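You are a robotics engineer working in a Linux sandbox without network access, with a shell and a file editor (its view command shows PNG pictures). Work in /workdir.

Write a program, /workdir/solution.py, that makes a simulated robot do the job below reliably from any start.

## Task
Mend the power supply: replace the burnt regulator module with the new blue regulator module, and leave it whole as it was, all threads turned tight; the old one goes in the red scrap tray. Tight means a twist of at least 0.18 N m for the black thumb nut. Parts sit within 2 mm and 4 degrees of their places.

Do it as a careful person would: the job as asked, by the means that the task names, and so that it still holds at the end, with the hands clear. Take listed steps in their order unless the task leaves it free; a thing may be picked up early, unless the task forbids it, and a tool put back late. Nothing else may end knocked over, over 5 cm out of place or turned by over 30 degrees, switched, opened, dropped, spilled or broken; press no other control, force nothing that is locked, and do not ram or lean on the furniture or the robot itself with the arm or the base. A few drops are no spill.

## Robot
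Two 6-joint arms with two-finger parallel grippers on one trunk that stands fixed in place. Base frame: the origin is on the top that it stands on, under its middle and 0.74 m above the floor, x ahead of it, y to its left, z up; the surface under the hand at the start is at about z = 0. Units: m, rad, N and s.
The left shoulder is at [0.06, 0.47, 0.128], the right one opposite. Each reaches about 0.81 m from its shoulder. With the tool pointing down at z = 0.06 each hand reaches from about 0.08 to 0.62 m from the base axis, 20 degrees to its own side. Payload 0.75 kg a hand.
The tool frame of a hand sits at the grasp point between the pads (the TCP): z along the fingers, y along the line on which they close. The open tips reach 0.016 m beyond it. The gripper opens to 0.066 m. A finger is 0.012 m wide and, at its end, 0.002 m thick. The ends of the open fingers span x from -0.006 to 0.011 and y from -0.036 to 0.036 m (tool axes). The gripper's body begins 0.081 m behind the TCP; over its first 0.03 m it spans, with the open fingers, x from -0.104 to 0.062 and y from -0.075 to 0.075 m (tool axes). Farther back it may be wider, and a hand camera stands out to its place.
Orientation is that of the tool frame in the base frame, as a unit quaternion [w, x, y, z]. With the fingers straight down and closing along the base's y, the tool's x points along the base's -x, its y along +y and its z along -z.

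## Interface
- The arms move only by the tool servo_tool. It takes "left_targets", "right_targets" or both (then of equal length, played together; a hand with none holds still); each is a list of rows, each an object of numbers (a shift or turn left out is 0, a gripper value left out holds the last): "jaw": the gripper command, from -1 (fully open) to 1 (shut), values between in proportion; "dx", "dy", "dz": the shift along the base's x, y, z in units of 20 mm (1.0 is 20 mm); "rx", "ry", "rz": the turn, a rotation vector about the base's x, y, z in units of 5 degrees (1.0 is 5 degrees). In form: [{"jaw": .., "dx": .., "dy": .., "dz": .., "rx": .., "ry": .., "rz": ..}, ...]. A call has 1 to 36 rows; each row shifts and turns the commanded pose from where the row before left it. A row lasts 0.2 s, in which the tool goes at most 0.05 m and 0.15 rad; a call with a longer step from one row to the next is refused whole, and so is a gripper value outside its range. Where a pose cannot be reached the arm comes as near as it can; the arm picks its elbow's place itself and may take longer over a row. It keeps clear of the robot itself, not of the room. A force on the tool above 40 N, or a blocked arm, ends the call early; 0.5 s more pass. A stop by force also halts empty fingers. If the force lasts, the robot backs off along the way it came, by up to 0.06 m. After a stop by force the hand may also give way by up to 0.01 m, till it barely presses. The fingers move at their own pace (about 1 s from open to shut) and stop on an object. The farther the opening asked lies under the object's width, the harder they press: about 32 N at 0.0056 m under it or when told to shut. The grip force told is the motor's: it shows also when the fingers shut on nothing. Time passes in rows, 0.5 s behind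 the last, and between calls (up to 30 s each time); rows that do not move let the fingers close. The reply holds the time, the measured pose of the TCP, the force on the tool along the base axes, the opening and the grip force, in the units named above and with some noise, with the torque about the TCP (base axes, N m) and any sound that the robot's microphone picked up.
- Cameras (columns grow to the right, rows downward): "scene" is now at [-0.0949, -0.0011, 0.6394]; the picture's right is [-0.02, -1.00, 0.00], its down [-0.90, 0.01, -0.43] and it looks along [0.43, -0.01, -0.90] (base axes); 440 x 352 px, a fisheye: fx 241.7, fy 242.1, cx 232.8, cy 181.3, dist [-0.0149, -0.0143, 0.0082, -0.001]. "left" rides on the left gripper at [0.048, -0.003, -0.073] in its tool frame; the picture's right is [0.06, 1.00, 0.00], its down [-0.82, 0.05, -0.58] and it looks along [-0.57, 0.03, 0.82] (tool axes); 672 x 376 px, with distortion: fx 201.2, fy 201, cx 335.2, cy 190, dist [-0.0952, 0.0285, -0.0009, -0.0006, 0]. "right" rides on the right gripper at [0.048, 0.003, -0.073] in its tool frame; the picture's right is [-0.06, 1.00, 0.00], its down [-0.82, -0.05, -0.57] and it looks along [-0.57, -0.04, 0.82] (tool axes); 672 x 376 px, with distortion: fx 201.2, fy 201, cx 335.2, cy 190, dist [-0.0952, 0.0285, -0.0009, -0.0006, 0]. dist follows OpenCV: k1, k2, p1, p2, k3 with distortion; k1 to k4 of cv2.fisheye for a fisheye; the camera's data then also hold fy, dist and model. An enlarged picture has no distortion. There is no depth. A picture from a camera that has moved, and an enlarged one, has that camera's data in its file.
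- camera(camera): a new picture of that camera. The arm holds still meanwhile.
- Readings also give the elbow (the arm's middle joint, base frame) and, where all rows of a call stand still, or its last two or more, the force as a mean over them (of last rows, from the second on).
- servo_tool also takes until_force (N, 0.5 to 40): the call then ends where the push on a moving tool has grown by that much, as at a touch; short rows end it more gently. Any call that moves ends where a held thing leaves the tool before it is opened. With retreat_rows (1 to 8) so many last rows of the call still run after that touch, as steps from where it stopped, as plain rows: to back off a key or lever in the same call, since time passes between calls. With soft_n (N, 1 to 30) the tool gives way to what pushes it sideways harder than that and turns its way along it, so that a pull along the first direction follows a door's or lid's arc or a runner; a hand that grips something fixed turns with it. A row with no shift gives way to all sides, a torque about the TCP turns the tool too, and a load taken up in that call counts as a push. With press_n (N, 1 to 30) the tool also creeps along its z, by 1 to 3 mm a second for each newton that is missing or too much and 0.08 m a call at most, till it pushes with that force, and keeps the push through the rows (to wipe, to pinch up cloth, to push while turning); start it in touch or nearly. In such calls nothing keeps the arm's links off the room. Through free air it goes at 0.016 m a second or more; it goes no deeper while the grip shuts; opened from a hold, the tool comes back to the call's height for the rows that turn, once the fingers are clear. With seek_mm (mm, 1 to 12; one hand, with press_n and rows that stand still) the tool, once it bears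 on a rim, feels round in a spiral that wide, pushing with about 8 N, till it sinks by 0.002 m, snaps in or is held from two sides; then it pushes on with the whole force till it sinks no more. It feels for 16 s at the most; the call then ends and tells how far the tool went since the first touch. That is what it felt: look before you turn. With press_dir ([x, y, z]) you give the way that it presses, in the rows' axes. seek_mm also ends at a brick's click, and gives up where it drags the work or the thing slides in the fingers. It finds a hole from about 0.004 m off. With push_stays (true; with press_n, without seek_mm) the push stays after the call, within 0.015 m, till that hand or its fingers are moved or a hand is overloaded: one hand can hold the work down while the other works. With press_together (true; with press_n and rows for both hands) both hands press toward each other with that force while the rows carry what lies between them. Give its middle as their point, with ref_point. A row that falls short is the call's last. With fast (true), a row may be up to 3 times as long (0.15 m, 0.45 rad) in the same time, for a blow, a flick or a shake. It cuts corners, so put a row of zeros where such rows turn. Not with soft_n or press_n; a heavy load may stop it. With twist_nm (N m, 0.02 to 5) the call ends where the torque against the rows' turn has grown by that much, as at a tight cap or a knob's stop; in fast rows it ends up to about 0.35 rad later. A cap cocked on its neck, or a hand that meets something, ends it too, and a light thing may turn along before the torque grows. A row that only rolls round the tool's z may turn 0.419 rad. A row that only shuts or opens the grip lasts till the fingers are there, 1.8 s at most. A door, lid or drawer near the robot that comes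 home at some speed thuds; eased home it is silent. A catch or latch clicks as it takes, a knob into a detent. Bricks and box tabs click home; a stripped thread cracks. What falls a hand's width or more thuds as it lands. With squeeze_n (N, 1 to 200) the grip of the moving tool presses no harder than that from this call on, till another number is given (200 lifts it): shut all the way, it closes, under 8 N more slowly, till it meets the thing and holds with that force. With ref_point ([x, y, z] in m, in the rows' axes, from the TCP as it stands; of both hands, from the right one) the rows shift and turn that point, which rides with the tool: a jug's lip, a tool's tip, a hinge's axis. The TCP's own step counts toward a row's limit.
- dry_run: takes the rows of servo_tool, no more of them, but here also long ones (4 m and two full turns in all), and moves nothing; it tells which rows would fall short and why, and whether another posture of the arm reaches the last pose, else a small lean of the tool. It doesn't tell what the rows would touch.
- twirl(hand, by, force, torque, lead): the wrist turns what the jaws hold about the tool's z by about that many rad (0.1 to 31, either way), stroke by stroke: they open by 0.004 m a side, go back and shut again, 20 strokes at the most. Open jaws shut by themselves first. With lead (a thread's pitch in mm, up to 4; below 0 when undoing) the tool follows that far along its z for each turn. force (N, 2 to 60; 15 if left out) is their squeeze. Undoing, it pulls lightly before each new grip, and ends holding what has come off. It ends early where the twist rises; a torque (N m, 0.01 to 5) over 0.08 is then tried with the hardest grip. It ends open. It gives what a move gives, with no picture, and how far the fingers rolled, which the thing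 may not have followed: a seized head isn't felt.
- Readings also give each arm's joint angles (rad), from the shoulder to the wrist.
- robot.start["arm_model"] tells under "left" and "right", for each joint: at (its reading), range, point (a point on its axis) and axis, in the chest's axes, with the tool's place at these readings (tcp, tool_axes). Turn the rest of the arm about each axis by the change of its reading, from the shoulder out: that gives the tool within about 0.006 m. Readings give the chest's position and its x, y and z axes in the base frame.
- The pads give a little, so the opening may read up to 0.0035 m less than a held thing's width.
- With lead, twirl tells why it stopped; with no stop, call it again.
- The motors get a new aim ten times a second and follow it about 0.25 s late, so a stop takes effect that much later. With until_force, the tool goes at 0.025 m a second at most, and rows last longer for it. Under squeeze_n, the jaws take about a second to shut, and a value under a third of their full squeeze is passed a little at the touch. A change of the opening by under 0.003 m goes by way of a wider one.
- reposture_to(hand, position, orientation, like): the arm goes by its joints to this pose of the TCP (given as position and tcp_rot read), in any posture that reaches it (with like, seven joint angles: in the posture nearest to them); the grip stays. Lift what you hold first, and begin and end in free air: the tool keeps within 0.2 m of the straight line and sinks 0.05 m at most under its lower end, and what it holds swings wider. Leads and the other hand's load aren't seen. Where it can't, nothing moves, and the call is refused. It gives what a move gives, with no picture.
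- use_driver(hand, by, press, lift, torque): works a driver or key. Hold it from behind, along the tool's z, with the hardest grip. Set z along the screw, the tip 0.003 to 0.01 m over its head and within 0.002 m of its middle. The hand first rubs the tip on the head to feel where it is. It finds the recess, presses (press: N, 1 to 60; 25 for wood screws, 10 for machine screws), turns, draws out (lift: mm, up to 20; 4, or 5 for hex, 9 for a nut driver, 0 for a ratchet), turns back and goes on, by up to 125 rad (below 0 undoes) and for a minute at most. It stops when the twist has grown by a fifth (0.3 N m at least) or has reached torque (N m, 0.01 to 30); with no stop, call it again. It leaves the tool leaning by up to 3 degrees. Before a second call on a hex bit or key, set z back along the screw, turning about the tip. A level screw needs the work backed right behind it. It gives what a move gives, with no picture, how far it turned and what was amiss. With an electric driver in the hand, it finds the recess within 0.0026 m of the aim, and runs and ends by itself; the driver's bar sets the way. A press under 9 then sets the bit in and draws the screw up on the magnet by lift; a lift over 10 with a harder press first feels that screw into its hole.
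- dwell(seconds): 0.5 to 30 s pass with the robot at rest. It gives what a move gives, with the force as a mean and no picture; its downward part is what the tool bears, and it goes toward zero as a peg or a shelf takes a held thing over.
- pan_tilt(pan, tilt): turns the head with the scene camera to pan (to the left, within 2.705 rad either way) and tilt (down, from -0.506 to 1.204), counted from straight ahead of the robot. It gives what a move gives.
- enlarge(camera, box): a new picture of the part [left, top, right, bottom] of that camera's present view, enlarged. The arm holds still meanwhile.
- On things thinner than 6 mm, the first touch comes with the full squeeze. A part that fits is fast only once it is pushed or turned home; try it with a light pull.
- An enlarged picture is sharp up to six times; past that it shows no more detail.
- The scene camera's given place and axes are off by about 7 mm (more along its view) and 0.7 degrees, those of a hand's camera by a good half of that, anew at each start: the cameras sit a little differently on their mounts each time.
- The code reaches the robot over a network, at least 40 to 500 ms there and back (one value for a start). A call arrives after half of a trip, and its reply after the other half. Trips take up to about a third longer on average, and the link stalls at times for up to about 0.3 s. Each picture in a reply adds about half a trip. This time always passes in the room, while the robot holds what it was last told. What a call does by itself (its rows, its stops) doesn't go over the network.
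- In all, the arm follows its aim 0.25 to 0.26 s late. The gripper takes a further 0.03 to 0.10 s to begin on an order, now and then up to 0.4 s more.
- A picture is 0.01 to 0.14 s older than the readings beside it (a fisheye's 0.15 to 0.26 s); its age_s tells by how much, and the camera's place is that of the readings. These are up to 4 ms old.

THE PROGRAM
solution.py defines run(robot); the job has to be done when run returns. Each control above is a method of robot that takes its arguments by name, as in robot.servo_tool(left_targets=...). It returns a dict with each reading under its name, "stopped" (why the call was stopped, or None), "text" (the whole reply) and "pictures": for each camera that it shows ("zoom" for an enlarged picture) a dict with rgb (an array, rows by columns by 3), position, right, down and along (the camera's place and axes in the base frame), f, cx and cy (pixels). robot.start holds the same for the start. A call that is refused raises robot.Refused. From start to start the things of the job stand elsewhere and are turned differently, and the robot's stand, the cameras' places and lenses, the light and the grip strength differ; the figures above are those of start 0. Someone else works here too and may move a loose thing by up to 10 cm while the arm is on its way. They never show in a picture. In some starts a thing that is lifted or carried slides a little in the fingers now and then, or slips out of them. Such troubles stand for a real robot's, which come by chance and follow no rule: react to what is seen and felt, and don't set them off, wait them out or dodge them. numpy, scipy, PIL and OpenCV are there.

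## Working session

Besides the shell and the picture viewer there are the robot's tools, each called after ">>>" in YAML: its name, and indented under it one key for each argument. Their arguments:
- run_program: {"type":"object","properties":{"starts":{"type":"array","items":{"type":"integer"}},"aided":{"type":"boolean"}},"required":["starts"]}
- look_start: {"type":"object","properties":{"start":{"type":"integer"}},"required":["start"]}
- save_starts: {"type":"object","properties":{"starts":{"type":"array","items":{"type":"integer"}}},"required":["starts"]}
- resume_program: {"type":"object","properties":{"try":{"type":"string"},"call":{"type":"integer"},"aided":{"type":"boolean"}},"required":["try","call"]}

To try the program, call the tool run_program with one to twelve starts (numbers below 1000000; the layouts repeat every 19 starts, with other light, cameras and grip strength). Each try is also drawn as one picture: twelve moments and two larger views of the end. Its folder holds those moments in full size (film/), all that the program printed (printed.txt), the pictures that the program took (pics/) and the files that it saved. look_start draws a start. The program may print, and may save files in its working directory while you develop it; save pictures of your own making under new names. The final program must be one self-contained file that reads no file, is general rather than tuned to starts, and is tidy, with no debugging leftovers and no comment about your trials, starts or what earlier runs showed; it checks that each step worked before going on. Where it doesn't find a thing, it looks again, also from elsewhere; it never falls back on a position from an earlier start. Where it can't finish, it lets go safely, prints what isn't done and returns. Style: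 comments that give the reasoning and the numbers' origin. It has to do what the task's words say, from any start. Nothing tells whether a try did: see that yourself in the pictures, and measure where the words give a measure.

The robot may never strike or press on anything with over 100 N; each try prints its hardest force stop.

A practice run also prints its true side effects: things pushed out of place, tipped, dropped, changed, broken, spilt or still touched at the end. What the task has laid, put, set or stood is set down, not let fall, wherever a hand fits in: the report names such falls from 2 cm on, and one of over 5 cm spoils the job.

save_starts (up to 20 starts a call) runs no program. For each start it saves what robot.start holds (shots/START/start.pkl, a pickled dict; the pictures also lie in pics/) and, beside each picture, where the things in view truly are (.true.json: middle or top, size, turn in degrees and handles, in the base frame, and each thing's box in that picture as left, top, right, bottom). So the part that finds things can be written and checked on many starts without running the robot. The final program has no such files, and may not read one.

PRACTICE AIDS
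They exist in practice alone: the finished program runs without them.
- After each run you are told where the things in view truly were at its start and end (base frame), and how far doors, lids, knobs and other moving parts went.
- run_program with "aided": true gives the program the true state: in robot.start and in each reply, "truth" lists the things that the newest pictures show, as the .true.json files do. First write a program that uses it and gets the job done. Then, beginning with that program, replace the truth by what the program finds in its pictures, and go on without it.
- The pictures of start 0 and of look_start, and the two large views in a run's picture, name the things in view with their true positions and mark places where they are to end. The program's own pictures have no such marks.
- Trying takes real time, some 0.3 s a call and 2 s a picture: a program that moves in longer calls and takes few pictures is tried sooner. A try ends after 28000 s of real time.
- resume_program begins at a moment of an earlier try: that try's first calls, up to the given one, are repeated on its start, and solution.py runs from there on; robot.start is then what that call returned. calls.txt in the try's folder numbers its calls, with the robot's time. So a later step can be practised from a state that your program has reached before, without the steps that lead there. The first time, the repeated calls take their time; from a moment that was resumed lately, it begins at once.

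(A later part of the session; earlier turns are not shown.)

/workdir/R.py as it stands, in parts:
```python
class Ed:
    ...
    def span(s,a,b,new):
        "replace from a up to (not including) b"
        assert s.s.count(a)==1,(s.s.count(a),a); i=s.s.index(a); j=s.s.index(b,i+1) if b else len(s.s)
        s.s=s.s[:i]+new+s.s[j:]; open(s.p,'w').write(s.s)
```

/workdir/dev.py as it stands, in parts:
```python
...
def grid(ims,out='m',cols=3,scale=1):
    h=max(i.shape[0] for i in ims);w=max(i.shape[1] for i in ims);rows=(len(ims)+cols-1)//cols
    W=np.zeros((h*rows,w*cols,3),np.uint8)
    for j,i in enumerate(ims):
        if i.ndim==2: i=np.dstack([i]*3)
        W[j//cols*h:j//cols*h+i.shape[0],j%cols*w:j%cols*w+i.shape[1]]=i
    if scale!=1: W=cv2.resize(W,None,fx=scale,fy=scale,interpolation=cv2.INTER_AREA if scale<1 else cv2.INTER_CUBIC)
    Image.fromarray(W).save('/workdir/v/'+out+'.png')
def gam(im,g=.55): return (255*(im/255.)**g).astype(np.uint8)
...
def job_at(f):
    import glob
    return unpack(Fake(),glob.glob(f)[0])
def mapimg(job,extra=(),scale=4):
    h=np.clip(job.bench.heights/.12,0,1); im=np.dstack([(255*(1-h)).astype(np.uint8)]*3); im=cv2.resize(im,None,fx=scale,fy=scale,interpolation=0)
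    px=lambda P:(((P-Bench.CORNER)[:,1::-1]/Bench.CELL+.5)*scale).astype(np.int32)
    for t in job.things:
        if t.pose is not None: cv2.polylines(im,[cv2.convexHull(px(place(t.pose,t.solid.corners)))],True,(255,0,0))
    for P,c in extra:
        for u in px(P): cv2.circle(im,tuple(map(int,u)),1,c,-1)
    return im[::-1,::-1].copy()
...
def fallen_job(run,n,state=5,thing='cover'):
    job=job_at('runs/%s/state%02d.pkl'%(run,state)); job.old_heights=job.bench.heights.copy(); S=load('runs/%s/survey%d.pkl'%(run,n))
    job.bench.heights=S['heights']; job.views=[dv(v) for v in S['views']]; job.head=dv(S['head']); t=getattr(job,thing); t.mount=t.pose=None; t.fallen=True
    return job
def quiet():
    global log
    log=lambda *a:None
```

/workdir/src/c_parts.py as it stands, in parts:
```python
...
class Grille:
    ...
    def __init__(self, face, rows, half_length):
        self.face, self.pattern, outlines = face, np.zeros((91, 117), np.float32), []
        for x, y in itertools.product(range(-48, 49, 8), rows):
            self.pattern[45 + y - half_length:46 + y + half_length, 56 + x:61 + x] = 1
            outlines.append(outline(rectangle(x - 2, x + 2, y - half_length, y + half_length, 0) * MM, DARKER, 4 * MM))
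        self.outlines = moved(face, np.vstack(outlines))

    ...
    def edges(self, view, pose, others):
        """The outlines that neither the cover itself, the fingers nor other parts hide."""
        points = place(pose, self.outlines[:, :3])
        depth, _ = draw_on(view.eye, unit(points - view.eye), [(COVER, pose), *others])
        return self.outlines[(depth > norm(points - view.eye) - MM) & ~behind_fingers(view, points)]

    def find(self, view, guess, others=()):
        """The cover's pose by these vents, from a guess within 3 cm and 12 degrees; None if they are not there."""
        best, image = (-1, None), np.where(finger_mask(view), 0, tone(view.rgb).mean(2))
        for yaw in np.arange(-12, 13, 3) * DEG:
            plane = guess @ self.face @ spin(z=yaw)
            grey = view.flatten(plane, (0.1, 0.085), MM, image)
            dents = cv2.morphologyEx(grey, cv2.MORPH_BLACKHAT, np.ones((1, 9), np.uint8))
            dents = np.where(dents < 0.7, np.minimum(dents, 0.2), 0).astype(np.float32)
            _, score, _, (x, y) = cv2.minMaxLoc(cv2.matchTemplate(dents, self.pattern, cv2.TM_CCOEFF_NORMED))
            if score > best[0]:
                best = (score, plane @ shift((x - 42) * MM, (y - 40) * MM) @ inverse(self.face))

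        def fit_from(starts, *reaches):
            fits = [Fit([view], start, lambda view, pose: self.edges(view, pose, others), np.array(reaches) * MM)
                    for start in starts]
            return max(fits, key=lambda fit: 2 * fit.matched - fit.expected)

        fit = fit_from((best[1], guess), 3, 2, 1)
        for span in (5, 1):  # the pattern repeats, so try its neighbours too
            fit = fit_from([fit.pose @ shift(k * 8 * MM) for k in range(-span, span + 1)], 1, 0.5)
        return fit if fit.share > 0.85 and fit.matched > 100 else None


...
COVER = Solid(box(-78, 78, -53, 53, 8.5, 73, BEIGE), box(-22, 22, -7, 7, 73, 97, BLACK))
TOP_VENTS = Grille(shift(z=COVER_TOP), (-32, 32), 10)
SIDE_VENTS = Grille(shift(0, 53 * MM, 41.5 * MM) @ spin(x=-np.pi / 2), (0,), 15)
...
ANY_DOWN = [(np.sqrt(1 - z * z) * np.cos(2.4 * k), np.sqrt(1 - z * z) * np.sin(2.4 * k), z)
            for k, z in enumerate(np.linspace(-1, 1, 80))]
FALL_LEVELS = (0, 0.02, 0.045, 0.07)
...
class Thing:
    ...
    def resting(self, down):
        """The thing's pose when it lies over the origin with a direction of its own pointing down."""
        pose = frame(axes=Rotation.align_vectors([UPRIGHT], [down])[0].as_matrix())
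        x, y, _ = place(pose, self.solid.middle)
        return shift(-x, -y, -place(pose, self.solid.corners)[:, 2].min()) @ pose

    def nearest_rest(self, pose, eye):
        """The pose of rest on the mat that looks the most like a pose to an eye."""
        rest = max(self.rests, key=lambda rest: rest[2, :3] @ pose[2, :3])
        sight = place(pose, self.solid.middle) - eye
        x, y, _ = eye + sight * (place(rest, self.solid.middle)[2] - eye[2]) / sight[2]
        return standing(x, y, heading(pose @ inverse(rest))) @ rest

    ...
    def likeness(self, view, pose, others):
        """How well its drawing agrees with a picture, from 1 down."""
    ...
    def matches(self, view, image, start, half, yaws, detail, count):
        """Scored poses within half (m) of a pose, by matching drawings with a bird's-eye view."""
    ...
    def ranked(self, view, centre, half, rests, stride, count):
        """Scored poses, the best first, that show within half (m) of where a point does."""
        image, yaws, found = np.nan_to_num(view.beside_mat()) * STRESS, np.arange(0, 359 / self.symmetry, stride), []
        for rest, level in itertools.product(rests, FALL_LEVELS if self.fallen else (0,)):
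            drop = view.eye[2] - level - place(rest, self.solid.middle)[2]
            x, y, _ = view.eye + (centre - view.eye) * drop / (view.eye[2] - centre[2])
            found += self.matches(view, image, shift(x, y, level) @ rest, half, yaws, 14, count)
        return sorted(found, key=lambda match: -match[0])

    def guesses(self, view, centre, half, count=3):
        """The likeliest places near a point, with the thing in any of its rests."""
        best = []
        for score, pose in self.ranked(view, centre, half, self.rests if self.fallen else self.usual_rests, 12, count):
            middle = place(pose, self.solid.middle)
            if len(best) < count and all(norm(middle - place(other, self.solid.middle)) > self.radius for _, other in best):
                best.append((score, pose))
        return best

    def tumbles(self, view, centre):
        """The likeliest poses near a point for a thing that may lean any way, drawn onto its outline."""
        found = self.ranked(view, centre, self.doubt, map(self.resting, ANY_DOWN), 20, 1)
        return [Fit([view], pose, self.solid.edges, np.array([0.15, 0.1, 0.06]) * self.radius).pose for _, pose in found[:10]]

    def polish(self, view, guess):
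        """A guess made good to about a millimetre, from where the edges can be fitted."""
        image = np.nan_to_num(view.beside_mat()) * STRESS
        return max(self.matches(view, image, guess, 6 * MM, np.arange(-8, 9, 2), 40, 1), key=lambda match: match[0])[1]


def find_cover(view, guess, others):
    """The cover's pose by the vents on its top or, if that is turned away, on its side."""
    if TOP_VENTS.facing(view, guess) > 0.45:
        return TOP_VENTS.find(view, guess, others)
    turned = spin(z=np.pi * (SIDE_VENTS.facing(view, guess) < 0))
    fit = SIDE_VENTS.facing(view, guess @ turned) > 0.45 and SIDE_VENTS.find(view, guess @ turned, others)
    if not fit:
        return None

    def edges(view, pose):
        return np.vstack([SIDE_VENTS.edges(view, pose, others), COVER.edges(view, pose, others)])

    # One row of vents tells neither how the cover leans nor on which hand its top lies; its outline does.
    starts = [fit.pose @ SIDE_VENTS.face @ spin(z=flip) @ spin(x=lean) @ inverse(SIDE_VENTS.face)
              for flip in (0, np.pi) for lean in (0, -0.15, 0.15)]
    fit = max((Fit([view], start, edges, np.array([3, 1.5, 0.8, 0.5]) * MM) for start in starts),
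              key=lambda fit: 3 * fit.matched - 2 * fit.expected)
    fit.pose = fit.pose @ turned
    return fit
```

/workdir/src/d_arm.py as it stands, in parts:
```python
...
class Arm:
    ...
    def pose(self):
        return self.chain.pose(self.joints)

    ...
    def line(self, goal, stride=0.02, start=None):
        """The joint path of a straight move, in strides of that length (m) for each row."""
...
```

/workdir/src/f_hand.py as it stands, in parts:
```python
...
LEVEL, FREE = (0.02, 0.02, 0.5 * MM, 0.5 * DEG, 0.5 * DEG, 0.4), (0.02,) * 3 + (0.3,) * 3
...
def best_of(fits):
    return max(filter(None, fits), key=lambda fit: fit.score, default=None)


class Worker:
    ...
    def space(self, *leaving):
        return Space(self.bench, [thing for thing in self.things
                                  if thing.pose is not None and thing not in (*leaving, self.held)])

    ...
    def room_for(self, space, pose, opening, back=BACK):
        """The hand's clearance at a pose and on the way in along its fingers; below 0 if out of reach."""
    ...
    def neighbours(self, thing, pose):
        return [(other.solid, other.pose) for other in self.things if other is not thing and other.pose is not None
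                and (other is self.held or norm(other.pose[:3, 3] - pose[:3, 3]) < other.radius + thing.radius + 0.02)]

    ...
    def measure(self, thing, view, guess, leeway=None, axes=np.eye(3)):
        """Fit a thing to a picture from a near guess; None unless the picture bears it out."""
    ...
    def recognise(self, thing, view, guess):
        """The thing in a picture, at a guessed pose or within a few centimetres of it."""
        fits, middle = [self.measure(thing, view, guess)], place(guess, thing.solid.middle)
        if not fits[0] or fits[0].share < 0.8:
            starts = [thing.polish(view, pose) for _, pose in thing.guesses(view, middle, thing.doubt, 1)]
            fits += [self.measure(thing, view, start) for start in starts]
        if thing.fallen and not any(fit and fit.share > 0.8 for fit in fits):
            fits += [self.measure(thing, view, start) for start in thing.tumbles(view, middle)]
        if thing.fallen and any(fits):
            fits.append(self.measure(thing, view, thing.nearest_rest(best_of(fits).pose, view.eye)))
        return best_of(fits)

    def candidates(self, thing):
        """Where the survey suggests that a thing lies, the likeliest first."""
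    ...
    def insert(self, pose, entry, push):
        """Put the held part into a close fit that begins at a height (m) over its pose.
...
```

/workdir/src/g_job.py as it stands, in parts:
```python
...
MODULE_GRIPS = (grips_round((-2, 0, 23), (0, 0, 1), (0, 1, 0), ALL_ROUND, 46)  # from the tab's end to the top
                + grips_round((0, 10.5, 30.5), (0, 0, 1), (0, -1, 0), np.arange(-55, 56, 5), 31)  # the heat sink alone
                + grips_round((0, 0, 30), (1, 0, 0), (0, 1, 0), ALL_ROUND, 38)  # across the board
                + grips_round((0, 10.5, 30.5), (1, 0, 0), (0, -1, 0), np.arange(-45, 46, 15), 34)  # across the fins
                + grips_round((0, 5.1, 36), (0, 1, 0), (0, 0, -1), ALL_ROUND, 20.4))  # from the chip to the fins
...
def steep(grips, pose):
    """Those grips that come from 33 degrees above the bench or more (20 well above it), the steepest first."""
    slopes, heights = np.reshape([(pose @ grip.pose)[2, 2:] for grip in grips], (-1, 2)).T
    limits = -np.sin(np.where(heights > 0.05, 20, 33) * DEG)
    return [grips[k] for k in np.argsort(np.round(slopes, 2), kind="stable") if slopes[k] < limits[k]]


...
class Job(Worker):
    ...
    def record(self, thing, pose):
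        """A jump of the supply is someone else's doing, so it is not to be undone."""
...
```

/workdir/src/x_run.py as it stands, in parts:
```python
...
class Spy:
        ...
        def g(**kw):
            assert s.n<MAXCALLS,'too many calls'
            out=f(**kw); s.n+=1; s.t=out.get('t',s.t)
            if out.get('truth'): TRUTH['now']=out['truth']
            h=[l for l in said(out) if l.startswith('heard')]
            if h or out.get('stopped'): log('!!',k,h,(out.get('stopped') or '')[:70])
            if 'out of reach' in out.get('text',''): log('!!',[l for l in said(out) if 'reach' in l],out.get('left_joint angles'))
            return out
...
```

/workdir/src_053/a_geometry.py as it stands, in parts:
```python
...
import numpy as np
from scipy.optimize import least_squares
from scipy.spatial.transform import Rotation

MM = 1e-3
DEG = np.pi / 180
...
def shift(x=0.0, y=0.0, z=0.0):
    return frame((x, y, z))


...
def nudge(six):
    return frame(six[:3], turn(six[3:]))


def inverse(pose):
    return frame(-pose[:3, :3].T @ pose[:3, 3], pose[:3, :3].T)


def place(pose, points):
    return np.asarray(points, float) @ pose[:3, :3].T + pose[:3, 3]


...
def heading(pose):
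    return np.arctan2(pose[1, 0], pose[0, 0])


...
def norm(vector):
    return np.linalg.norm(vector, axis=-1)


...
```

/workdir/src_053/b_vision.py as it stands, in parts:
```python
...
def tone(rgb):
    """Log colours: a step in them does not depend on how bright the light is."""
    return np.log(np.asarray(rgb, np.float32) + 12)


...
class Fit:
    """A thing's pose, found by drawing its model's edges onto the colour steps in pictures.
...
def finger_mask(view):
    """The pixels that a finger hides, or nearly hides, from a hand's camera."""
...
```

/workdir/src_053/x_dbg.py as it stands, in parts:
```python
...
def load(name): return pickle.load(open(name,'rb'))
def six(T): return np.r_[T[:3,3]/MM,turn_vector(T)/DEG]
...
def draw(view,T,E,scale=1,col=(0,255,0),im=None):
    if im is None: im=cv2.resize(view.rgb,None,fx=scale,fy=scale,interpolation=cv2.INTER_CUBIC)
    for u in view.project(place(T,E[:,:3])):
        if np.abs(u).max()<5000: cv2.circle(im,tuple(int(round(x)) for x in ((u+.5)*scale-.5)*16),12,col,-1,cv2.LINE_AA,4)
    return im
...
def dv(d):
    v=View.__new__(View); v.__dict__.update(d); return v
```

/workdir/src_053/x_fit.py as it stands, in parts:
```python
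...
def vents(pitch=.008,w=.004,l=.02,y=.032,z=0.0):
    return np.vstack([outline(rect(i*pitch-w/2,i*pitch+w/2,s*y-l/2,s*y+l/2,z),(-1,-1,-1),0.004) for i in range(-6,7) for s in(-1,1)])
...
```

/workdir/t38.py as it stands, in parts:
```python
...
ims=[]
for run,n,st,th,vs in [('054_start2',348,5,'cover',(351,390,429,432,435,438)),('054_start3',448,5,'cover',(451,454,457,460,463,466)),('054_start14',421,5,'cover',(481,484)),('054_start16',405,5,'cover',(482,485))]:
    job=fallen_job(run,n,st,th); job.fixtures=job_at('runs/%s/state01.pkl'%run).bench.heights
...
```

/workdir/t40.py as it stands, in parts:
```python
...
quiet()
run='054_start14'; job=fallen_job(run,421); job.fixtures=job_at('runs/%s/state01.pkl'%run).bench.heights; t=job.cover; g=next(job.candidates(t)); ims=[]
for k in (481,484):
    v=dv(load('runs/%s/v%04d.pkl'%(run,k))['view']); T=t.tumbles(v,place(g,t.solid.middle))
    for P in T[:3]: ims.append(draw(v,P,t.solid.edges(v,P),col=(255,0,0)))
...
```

View /workdir/v/m.png

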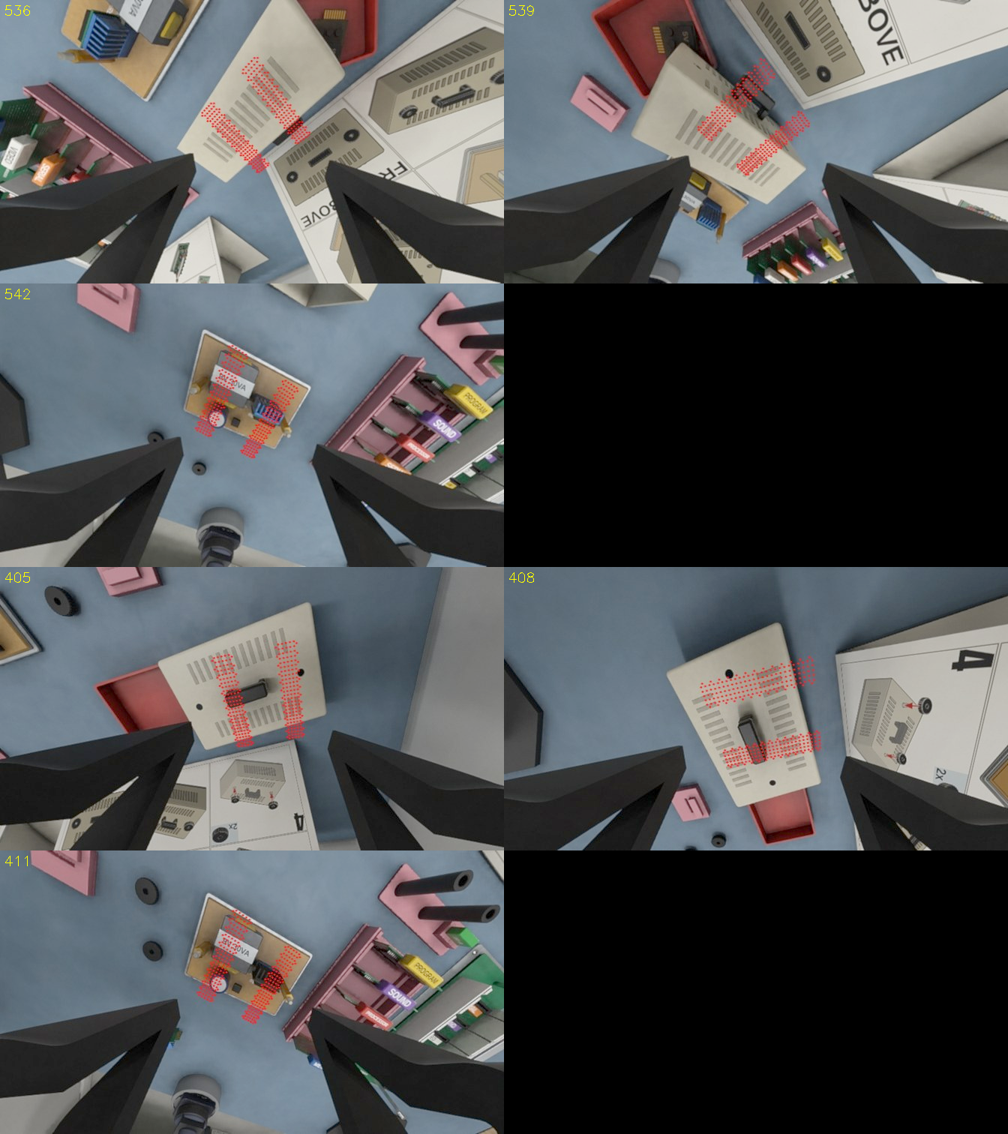

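```bash
cd /workdir; cat > /tmp/e.py <<'E'
import sys; sys.path.insert(0,'/workdir'); from R import Ed
r=Ed('c_parts')
r('''        self.face, self.pattern, outlines = face, np.zeros((91, 117), np.float32), []
''','''        self.face, self.rows, self.half_length = face, rows, half_length
        self.pattern, outlines = np.zeros((91, 117), np.float32), []
''')
r('''    def find(self, view, guess, others=()):''','''    def poses(self, view, ends):
        """The cover's possible poses, if a run of slots with these ends (pixels) is one of the rows."""
        points = [(8 * k - 4 * (len(ends) - 1), y, 0) for k in range(len(ends)) for y in (-self.half_length, self.half_length)]
        _, turns, shifts, _ = cv2.solvePnPGeneric(np.array(points) * MM, (ends.reshape(-1, 2) - view.centre) / view.f,
                                                  np.eye(3), None, flags=cv2.SOLVEPNP_IPPE)
        return [view.pose @ nudge(np.r_[at.ravel(), way.ravel()]) @ shift(y=-row * MM) @ inverse(self.face)
                for way, at in zip(turns, shifts) for row in self.rows]

    def find(self, view, guess, others=()):''')
r('''def find_cover(view, guess, others):''','''def slot_runs(view):
    """Runs of like dark slots side by side in a picture, as the pixels of each slot's two ends."""
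    grey = cv2.GaussianBlur(np.where(finger_mask(view), 0, tone(view.rgb).mean(2)).astype(np.float32), (0, 0), 0.5)
    dents = cv2.morphologyEx(grey, cv2.MORPH_BLACKHAT, cv2.getStructuringElement(cv2.MORPH_ELLIPSE, (15, 15)))
    labels, slots = ndimage.label(dents > 0.14)[0], []
    for rows, columns in ndimage.value_indices(labels, ignore_value=0).values():
        if 15 < len(rows) < 1000:
            spreads, axes = np.linalg.eigh(np.cov(columns, rows))
            if spreads[1] > 4 * spreads[0]:
                slots.append([(columns.mean(), rows.mean()), axes[:, 1] * np.sqrt(3 * spreads[1])])
    middles, halves = np.reshape(slots, (-1, 2, 2)).transpose(1, 0, 2)
    alike = np.minimum(norm(halves[:, None] - halves), norm(halves[:, None] + halves)) < 0.3 * norm(halves)
    count, runs = connected_components(alike & (norm(middles[:, None] - middles) < 1.4 * norm(halves)), False)
    for run in (np.flatnonzero(runs == k) for k in range(count)):
        if 7 <= len(run) <= 13:
            across = halves[run] * np.sign(halves[run] @ halves[run[0]])[:, None]
            order = np.argsort(middles[run] @ (across.mean(0)[::-1] * (-1, 1)))
            yield np.stack([middles[run] - across, middles[run] + across], 1)[order]


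def cover_guesses(view, near):
    """Poses for the cover, however it lies; its pictures on the leaflet would come out deep under the bench."""
    poses = [pose for ends in slot_runs(view) for vents in (TOP_VENTS, SIDE_VENTS) for pose in vents.poses(view, ends)]
    return [pose for pose in poses if norm(place(pose, COVER.middle) - near) < 0.15 and place(pose, COVER.corners)[:, 2].min() > -0.03]


def find_cover(view, guess, others):''')
r('''        for rest, level in itertools.product(rests, FALL_LEVELS if self.fallen else (0,)):
            drop = view.eye[2] - level - place(rest, self.solid.middle)[2]
            x, y, _ = view.eye + (centre - view.eye) * drop / (view.eye[2] - centre[2])
            found += self.matches(view, image, shift(x, y, level) @ rest, half, yaws, 14, count)''','''        for rest in rests:
            drop = view.eye[2] - place(rest, self.solid.middle)[2]
            x, y, _ = view.eye + (centre - view.eye) * drop / (view.eye[2] - centre[2])
            found += self.matches(view, image, shift(x, y) @ rest, half, yaws, 14, count)''')
r('self.rests if self.fallen else self.usual_rests, 12, count)','self.usual_rests, 12, count)')
r('''        found = self.ranked(view, centre, self.doubt, map(self.resting, ANY_DOWN), 20, 1)''','''        leans = self.rests + [self.resting(down) for down in ANY_DOWN]
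        found = self.ranked(view, centre, self.doubt, [shift(z=level) @ lean for level in FALL_LEVELS for lean in leans], 20, 1)''')
r=Ed('a_geometry')
r('from scipy.optimize import least_squares\n','from scipy import ndimage\nfrom scipy.optimize import least_squares\nfrom scipy.sparse.csgraph import connected_components\n')
r=Ed('f_hand')
r.span('''        if not fits[0] or fits[0].share < 0.8:''','''        return best_of(fits)''','''        if not fits[0] or fits[0].share < 0.8:
            starts = [thing.polish(view, pose) for _, pose in thing.guesses(view, middle, thing.doubt, 1)]
            fits += [self.measure(thing, view, start) for start in starts]
        if thing.solid is COVER and not any(fits):
            fits += [self.measure(thing, view, start) for start in cover_guesses(view, middle)]
        elif thing.solid is not COVER and thing.fallen and not any(fit and fit.share > 0.8 for fit in fits):
            fits += [self.measure(thing, view, start) for start in thing.tumbles(view, middle)]
            if any(fits):
                fits.append(self.measure(thing, view, thing.nearest_rest(best_of(fits).pose, view.eye)))
''')
E
python3 /tmp/e.py; cat > t42.py <<'E'
from dev import *
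import time
quiet(); ims=[]
for run,st,n,vs in [('055_start22',5,500,(503,506,512,518)),('055_start23',8,533,(536,539,542)),('055_start34',5,402,(405,408)),('054_start14',5,421,(481,484,424)),('054_start3',5,448,(451,454,457)),('054_start1',5,392,(395,))]:
    job=fallen_job(run,n,st); job.fixtures=job_at('runs/%s/state01.pkl'%run).bench.heights; t=job.cover; g=next(job.candidates(t))
    for k in vs:
        v=dv(load('runs/%s/v%04d.pkl'%(run,k))['view']); t0=time.time(); R=list(slot_runs(v)); G=cover_guesses(v,place(g,COVER.middle)); f=job.recognise(t,v,g)
        print(run,k,[len(r) for r in R],len(G),f and (round(f.share,2),round(float(f.score),2),place(f.pose,COVER.middle)/MM,f.pose[2,:3]),round(time.time()-t0,1))
        im=v.rgb.copy()
        for r in R:
            for a,b in r: cv2.line(im,tuple(a.round().astype(int).tolist()),tuple(b.round().astype(int).tolist()),(0,200,0))
        ims.append(draw(v,f.pose,COVER.edges(v,f.pose),col=(255,0,0),im=im) if f else im)
grid(ims,cols=4,scale=.65)
E
python3 t42.py
```

```text
055_start22 503 [13, 10, 13, 9] 6 (1.0, 1.73, array([380.46,  45.23,  43.64]), array([-0., -0.,  1.])) 0.7
055_start22 506 [13, 13] 4 (1.0, 1.81, array([380.47,  45.43,  43.45]), array([0., 0., 1.])) 0.7
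055_start22 512 [8] 4 (1.0, 1.75, array([380.08,  44.1 ,  43.97]), array([-0.01,  0.  ,  1.  ])) 0.6
055_start22 518 [8, 8] 0 None 0.6
055_start23 536 [13, 13, 13] 6 (0.93, 1.71, array([420.77, 136.59,  69.4 ]), array([ 0.24,  0.97, -0.02])) 2.4
055_start23 539 [8, 13, 13] 6 (0.93, 1.77, array([421.55, 136.76,  69.72]), array([ 0.24,  0.97, -0.  ])) 2.6
055_start23 542 [] 0 None 0.7
055_start34 405 [13, 13] 8 (1.0, 1.88, array([415.03, 364.11,  45.22]), array([ 0., -0.,  1.])) 0.5
055_start34 408 [13, 13, 13, 13] 5 (1.0, 1.83, array([414.9 , 364.45,  45.07]), array([ 0., -0.,  1.])) 0.5
054_start14 481 [11, 13, 13, 12, 10] 6 None 1.6
054_start14 484 [13, 11, 10, 13, 7] 6 (0.95, 1.73, array([402.23, 159.63,  51.74]), array([-0.01,  1.  , -0.  ])) 2.1
054_start14 424 [13, 13, 13, 13, 8] 0 None 0.5
054_start3 451 [13, 13, 13, 7, 7] 6 (0.9, 1.77, array([385.62, 139.61,  69.34]), array([0.21, 0.98, 0.04])) 2.0
054_start3 454 [9, 13, 13, 8] 6 (0.94, 1.8, array([387.84, 141.83,  71.8 ]), array([0.23, 0.97, 0.08])) 2.0
054_start3 457 [11] 0 None 0.5
054_start1 395 [13, 13, 13, 13] 10 (1.0, 1.83, array([404.37, 242.2 ,  57.35]), array([0.  , 0.27, 0.96])) 0.2
```

View /workdir/v/m.png

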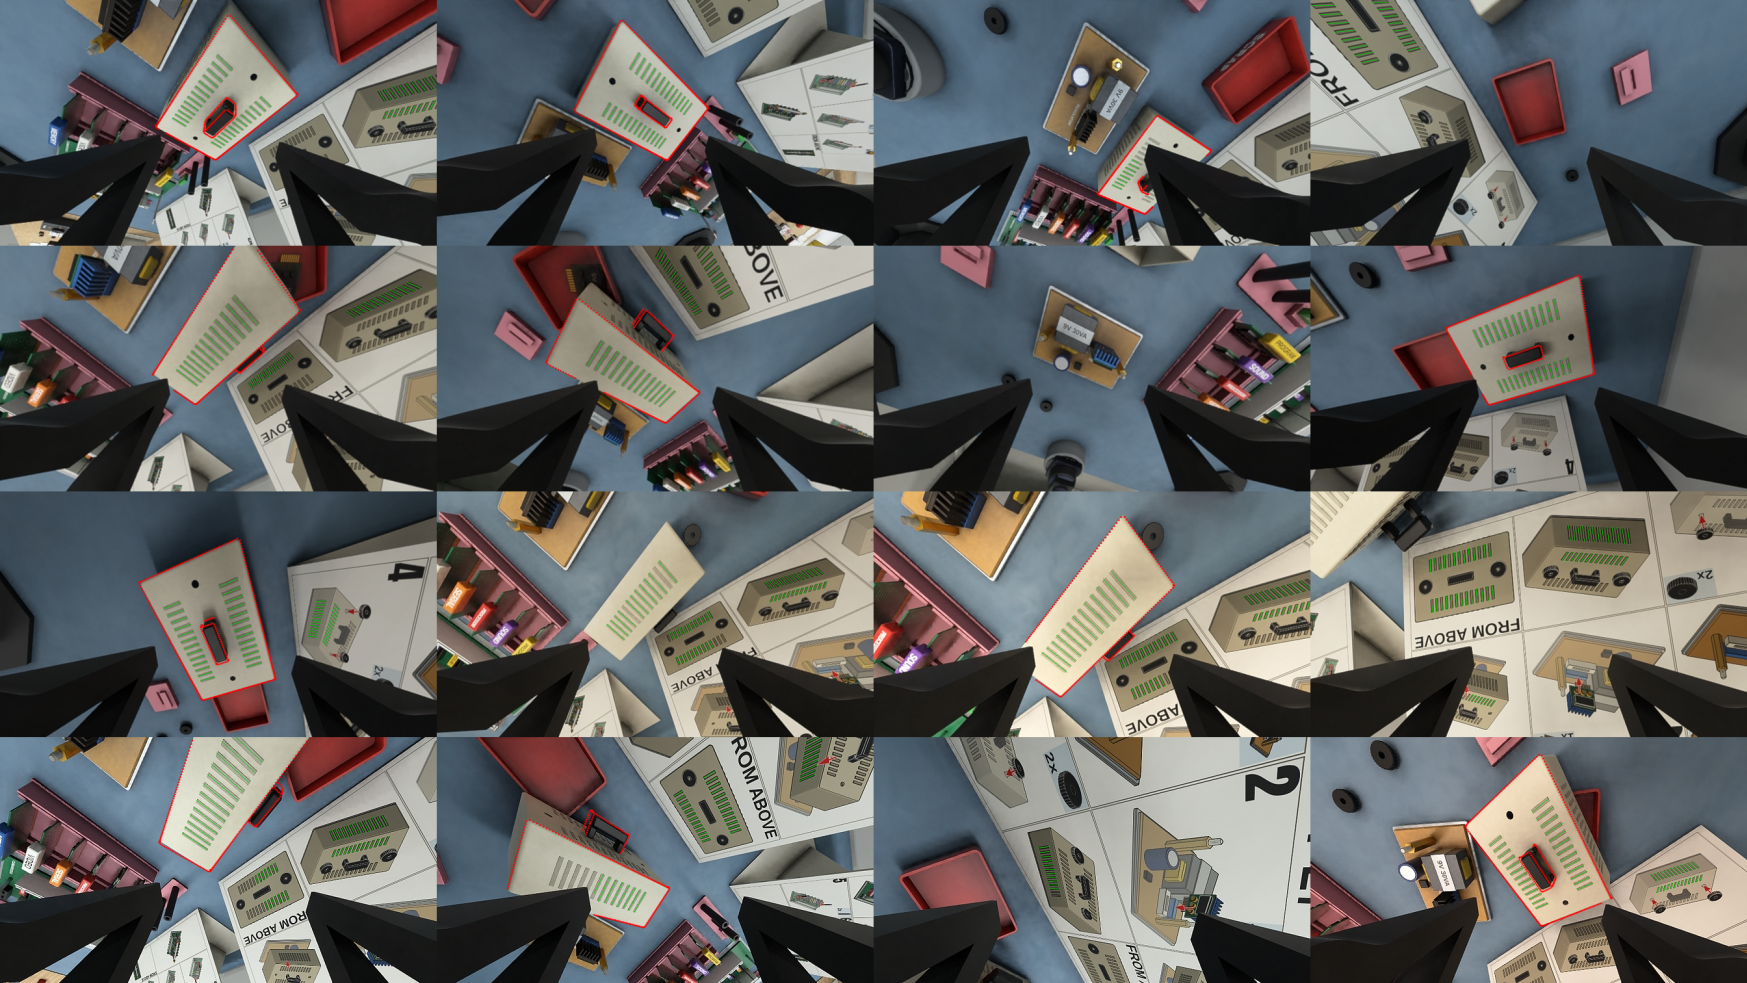

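```bash
cd /workdir; cat > /tmp/e.py <<'E'
import sys; sys.path.insert(0,'/workdir'); from R import Ed
r=Ed('c_parts')
r('''        points = [(8 * k - 4 * (len(ends) - 1), y, 0) for k in range(len(ends)) for y in (-self.half_length, self.half_length)]
''','''        steps = norm(np.diff(ends.mean(1), axis=0))
        places = 8 * np.r_[0, np.cumsum(np.round(steps / np.median(steps)))]  # a slot may have been missed
        points = [(x - places[-1] / 2, y, 0) for x in places for y in (-self.half_length, self.half_length)]
''')
E
python3 /tmp/e.py; python3 t42.py | grep -c None; ./M 055_start21 360 430; ./M 055_start35 420 540
```

```text
4
[363] !! servo_tool [heard: pop] 
[366] fit the burnt module 211 0.84 0.86 [-0.53 0.89 -0.49 0.24 0.24 -0.15]
[366] in hand the burnt module [ 0.82 -0.23 0.39 0.44 0.38 -0.14]
[366] truth the burnt module [302.65 142.88 86.79] off [ 7.65 4.88 -1.21] yaw -100.0
[367] !! servo_tool [heard: thud] 
[367] DROP at row 12 [290.53 348.9 179.99]
[368] TROUBLE the burnt module slipped out of the fingers 7 [line 1991, in scrap_old_module, ti, line 1152, in travel, soluti, line 2322, in go, solut
[373] fit the scrap tray 294 0.82 0.93 [-0.38 -0.17 -0.02 0.02 -0.04 1.11] x2
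[373] truth the scrap tray [282.75 360.71 13.98] off [ 3.75 5.71 -0.02] yaw -103.0
[376] fit the scrap tray 310 0.87 0.93 [ 0.07 -0.08 -0.18 0.05 0.14 -0.08]
[376] truth the scrap tray [282.85 360.62 13.81] off [ 3.85 5.62 -0.19] yaw -103.0
[378] in tray 0 [0.59 0.74 0.93] [np.float64(nan), np.float64(nan)]
[414] survey 10
[417] fit the burnt module 456 0.72 0.88 [ 0.01 -0.01 -0.03 0. -0.02 -0.01] x13
[417] truth the burnt module [376.33 443.22 10.17] off [3.33 7.22 0.17] yaw -35.0
[417] TROUBLE the burnt module is out of reach 2 [line 1981, in scrap_old_module]
[420] fit the scrap tray 330 0.89 0.91 [ 0.34 0.07 0.09 -0.04 0.1 0.01]
[420] truth the scrap tray [283.22 360.7 13.9 ] off [ 4.22 5.7 -0.1 ] yaw -103.0
[423] fit the scrap tray 337 0.9 0.91 [-0.38 0.14 0.08 -0.03 0.1 -0.01]
[423] truth the scrap tray [282.87 360.84 13.98] off [ 3.87 5.84 -0.02] yaw -103.0
[425] in tray 0 [0.53 0.63 0.81] [np.float64(nan), np.float64(nan)]
[428] fit the burnt module 401 0.71 0.88 [ 0.2 0.21 -0.05 0.08 0.01 0.73] x13
[428] truth the burnt module [376.2 443.01 8.81] off [ 3.2 7.01 -1.19] yaw -35.0
[428] TROUBLE the burnt module is out of reach 2 [line 1981, in scrap_old_module]
[420] !! servo_tool [heard: pop] 
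[423] fit the burnt module 191 0.85 0.89 [-0.28 -0.8 -0.56 0.13 -0.42 -0.48]
[423] in hand the burnt module [-0.13 0.86 0.76 -0.12 0.2 -0.12]
[423] truth the burnt module [197.31 66.45 85.63] off [-10.69 1.45 -1.37] yaw -104.0
[424] DROP at row 11 [367.02 254.84 150.58]
[425] TROUBLE the burnt module slipped out of the fingers 7 [line 1991, in scrap_old_module, ti, line 1152, in travel, soluti, line 2322, in go, solut
[430] fit the scrap tray 314 0.86 0.91 [1.12 0.67 0.09 0.03 0.07 0.49]
[430] truth the scrap tray [370.63 289.67 14.22] off [-11.37 0.67 0.22] yaw -77.0
[433] fit the scrap tray 315 0.9 0.91 [ 0.01 -0.05 0.21 0.03 0. 0.06]
[433] truth the scrap tray [370.64 289.61 14.43] off [-11.36 0.61 0.43] yaw -77.0
[435] in tray 0 [0.42 0.54 0.72] [np.float64(nan), np.float64(nan)]
[471] survey 10
[474] fit the burnt module 216 0.5 0.77 [ 1.76 1.09 -0.01 -0.02 -0.02 2.98] x13
[474] truth the burnt module [307.22 156.73 10.18] off [ -6.78 -3.27 -12.82] yaw -156.0
[478] fit the burnt module 81 0.18 0.67 [-0.75 0.36 -0.03 -0.05 -0.03 -1.6 ]
[478] TROUBLE the burnt module is not where it was 4 [line 1982, in scrap_old_module, n.py, line 1373, in reach_for, i, line 1352, in confirm]
[482] fit the scrap tray 321 0.89 0.94 [-0.13 0.45 0.36 0.2 0.04 -0.02]
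[482] truth the scrap tray [370.52 290.02 14.78] off [-11.48 1.02 0.78] yaw -77.0
[485] fit the scrap tray 322 0.88 0.94 [-0.26 0.11 0.31 0.14 0.03 0.03]
[485] truth the scrap tray [370.27 290.1 15.1 ] off [-11.73 1.1 1.1 ] yaw -77.0
[487] in tray 0 [0.48 0.69 0.93] [np.float64(nan), np.float64(nan)]
[490] fit the burnt module 118 0.34 0.87 [ 0.2 -0.49 0.84 -0.7 -0.48 -0.54] x12
[493] fit the burnt module 110 0.25 0.75 [ 0.14 -0.07 -0.44 0.04 0.2 0.36] x12
[529] survey 10
[532] fit the burnt module 276 0.42 0.83 [ 0.35 -0.67 -1.65 1.36 -1.41 -0.69] x12
[535] fit the burnt module 257 0.4 0.77 [-1.57 2.02 0.01 -0. -0.02 -0.49] x13
[535] truth the burnt module [308.2 163.1 19.33] off [-5.8 3.1 -3.67] yaw -156.0
[540] fit the burnt module 144 0.3 0.79 [-0. 0.86 -1.96 2.58 -0.92 -1.35]
[540] TROUBLE the burnt module is not where it was 4 [line 1982, in scrap_old_module, n.py, line 1373, in reach_for, i, line 1352, in confirm]
```

```bash
cd /workdir; cat > t43.py <<'E'
from dev import *
quiet(); ims=[]
for run,n,vs in [('055_start21',414,(417,)),('055_start35',471,(474,478,490,532,535))]:
    job=fallen_job(run,n,6,'old'); t=job.old
    for k in vs:
        d=load('runs/%s/v%04d.pkl'%(run,k)); v=dv(d['view']); ims.append(gam(v.rgb))
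    if '21' in run:
        f=job.recognise(t,v,d['pose']); job.record(t,f.pose); sp=job.space(t); print(six(t.pose),[(MODULE_GRIPS.index(g),round(job.room_for(sp,t.pose@g.pose,g.opening)*1e3)) for g in steep(MODULE_GRIPS,t.pose)][:40]); m=mapimg(job,scale=2)[:378]
ims.append(m)
grid(ims,cols=3,scale=.8)
E
python3 t43.py
```

```text
[389.53 462.06   5.07  86.94 -27.45 -27.42] [(0, 0), (1, 0), (116, 0), (117, 0), (118, 0), (119, 0), (120, 0), (121, 0), (142, 0), (143, 0), (244, 0), (245, 0), (2, 0), (3, 0), (94, 0), (95, 0), (144, 0), (145, 0), (236, 0), (237, 0), (114, 0), (115, 0), (122, 0), (123, 0), (4, 0), (5, 0), (92, 0), (93, 0), (112, 0), (113, 0), (124, 0), (125, 0), (146, 0), (147, 0), (234, 0), (235, 0), (242, 0), (243, 0), (246, 0), (247, 0)]
```

View /workdir/v/m.png

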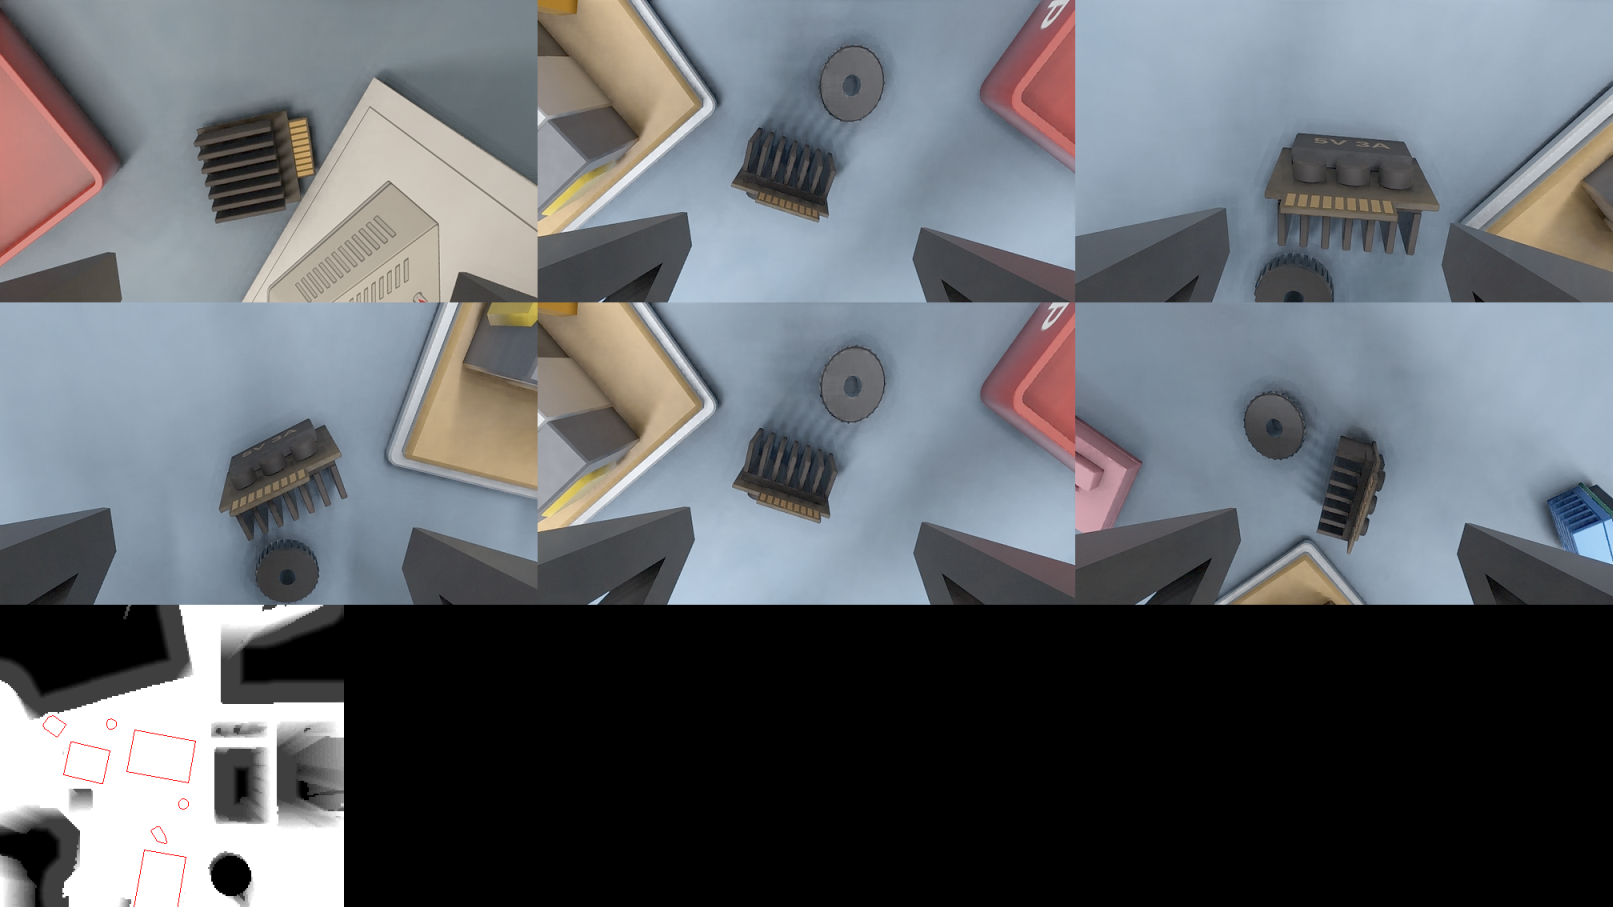

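```bash
cd /workdir; cat > t44.py <<'E'
from dev import *
quiet(); ims=[]
run='055_start35'; job=fallen_job(run,471,6,'old'); t=job.old; job.fixtures=job_at('runs/%s/state01.pkl'%run).bench.heights; g=next(job.candidates(t)); m=place(g,t.solid.middle); print(m)
for k in (474,478,490,532,535):
    v=dv(load('runs/%s/v%04d.pkl'%(run,k))['view']); out=[]
    for rest in t.rests:
        R=t.ranked(v,m,t.doubt,[rest],12,1); sc,P=R[0]; P=t.polish(v,P)
        others=job.neighbours(t,P); f=Fit([v],P,lambda view,pose:t.solid.edges(view,pose,others),np.array([4,2.5,1.5,.8,.5])*MM,LEVEL); out.append((round(sc,2),round(f.share,2),round(float(t.likeness(v,f.pose,others)),2)))
    ims.append(draw(v,f.pose,t.solid.edges(v,f.pose),col=(255,0,0),im=gam(v.rgb))); print(k,out,place(f.pose,t.solid.middle)/MM,heading(f.pose)/DEG)
grid(ims,cols=3,scale=.9)
E
python3 t44.py
```

```text
[0.31 0.17 0.01]
474 [(0.7, 0.4, 0.73), (0.78, 0.33, 0.8), (0.71, 0.43, 0.77), (0.7, 0.37, 0.77), (0.72, 0.71, 0.78)] [303.18 161.69  22.93] -155.30022177364683
478 [(0.65, 0.31, 0.71), (0.73, 0.19, 0.8), (0.69, 0.24, 0.81), (0.7, 0.32, 0.84), (0.62, 0.28, 0.77)] [305.76 161.83  23.02] 63.824188232108696
490 [(0.63, 0.41, 0.74), (0.71, 0.25, 0.78), (0.64, 0.29, 0.75), (0.63, 0.33, 0.64), (0.61, 0.29, 0.79)] [305.33 189.92  22.99] -63.16561769534503
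532 [(0.7, 0.46, 0.73), (0.79, 0.35, 0.8), (0.71, 0.41, 0.77), (0.71, 0.37, 0.77), (0.73, 0.7, 0.78)] [303.11 161.66  22.92] -155.2761450200235
535 [(0.64, 0.31, 0.65), (0.74, 0.31, 0.77), (0.68, 0.31, 0.76), (0.67, 0.57, 0.76), (0.66, 0.87, 0.85)] [303.08 161.57  22.95] -155.13803999004332
```

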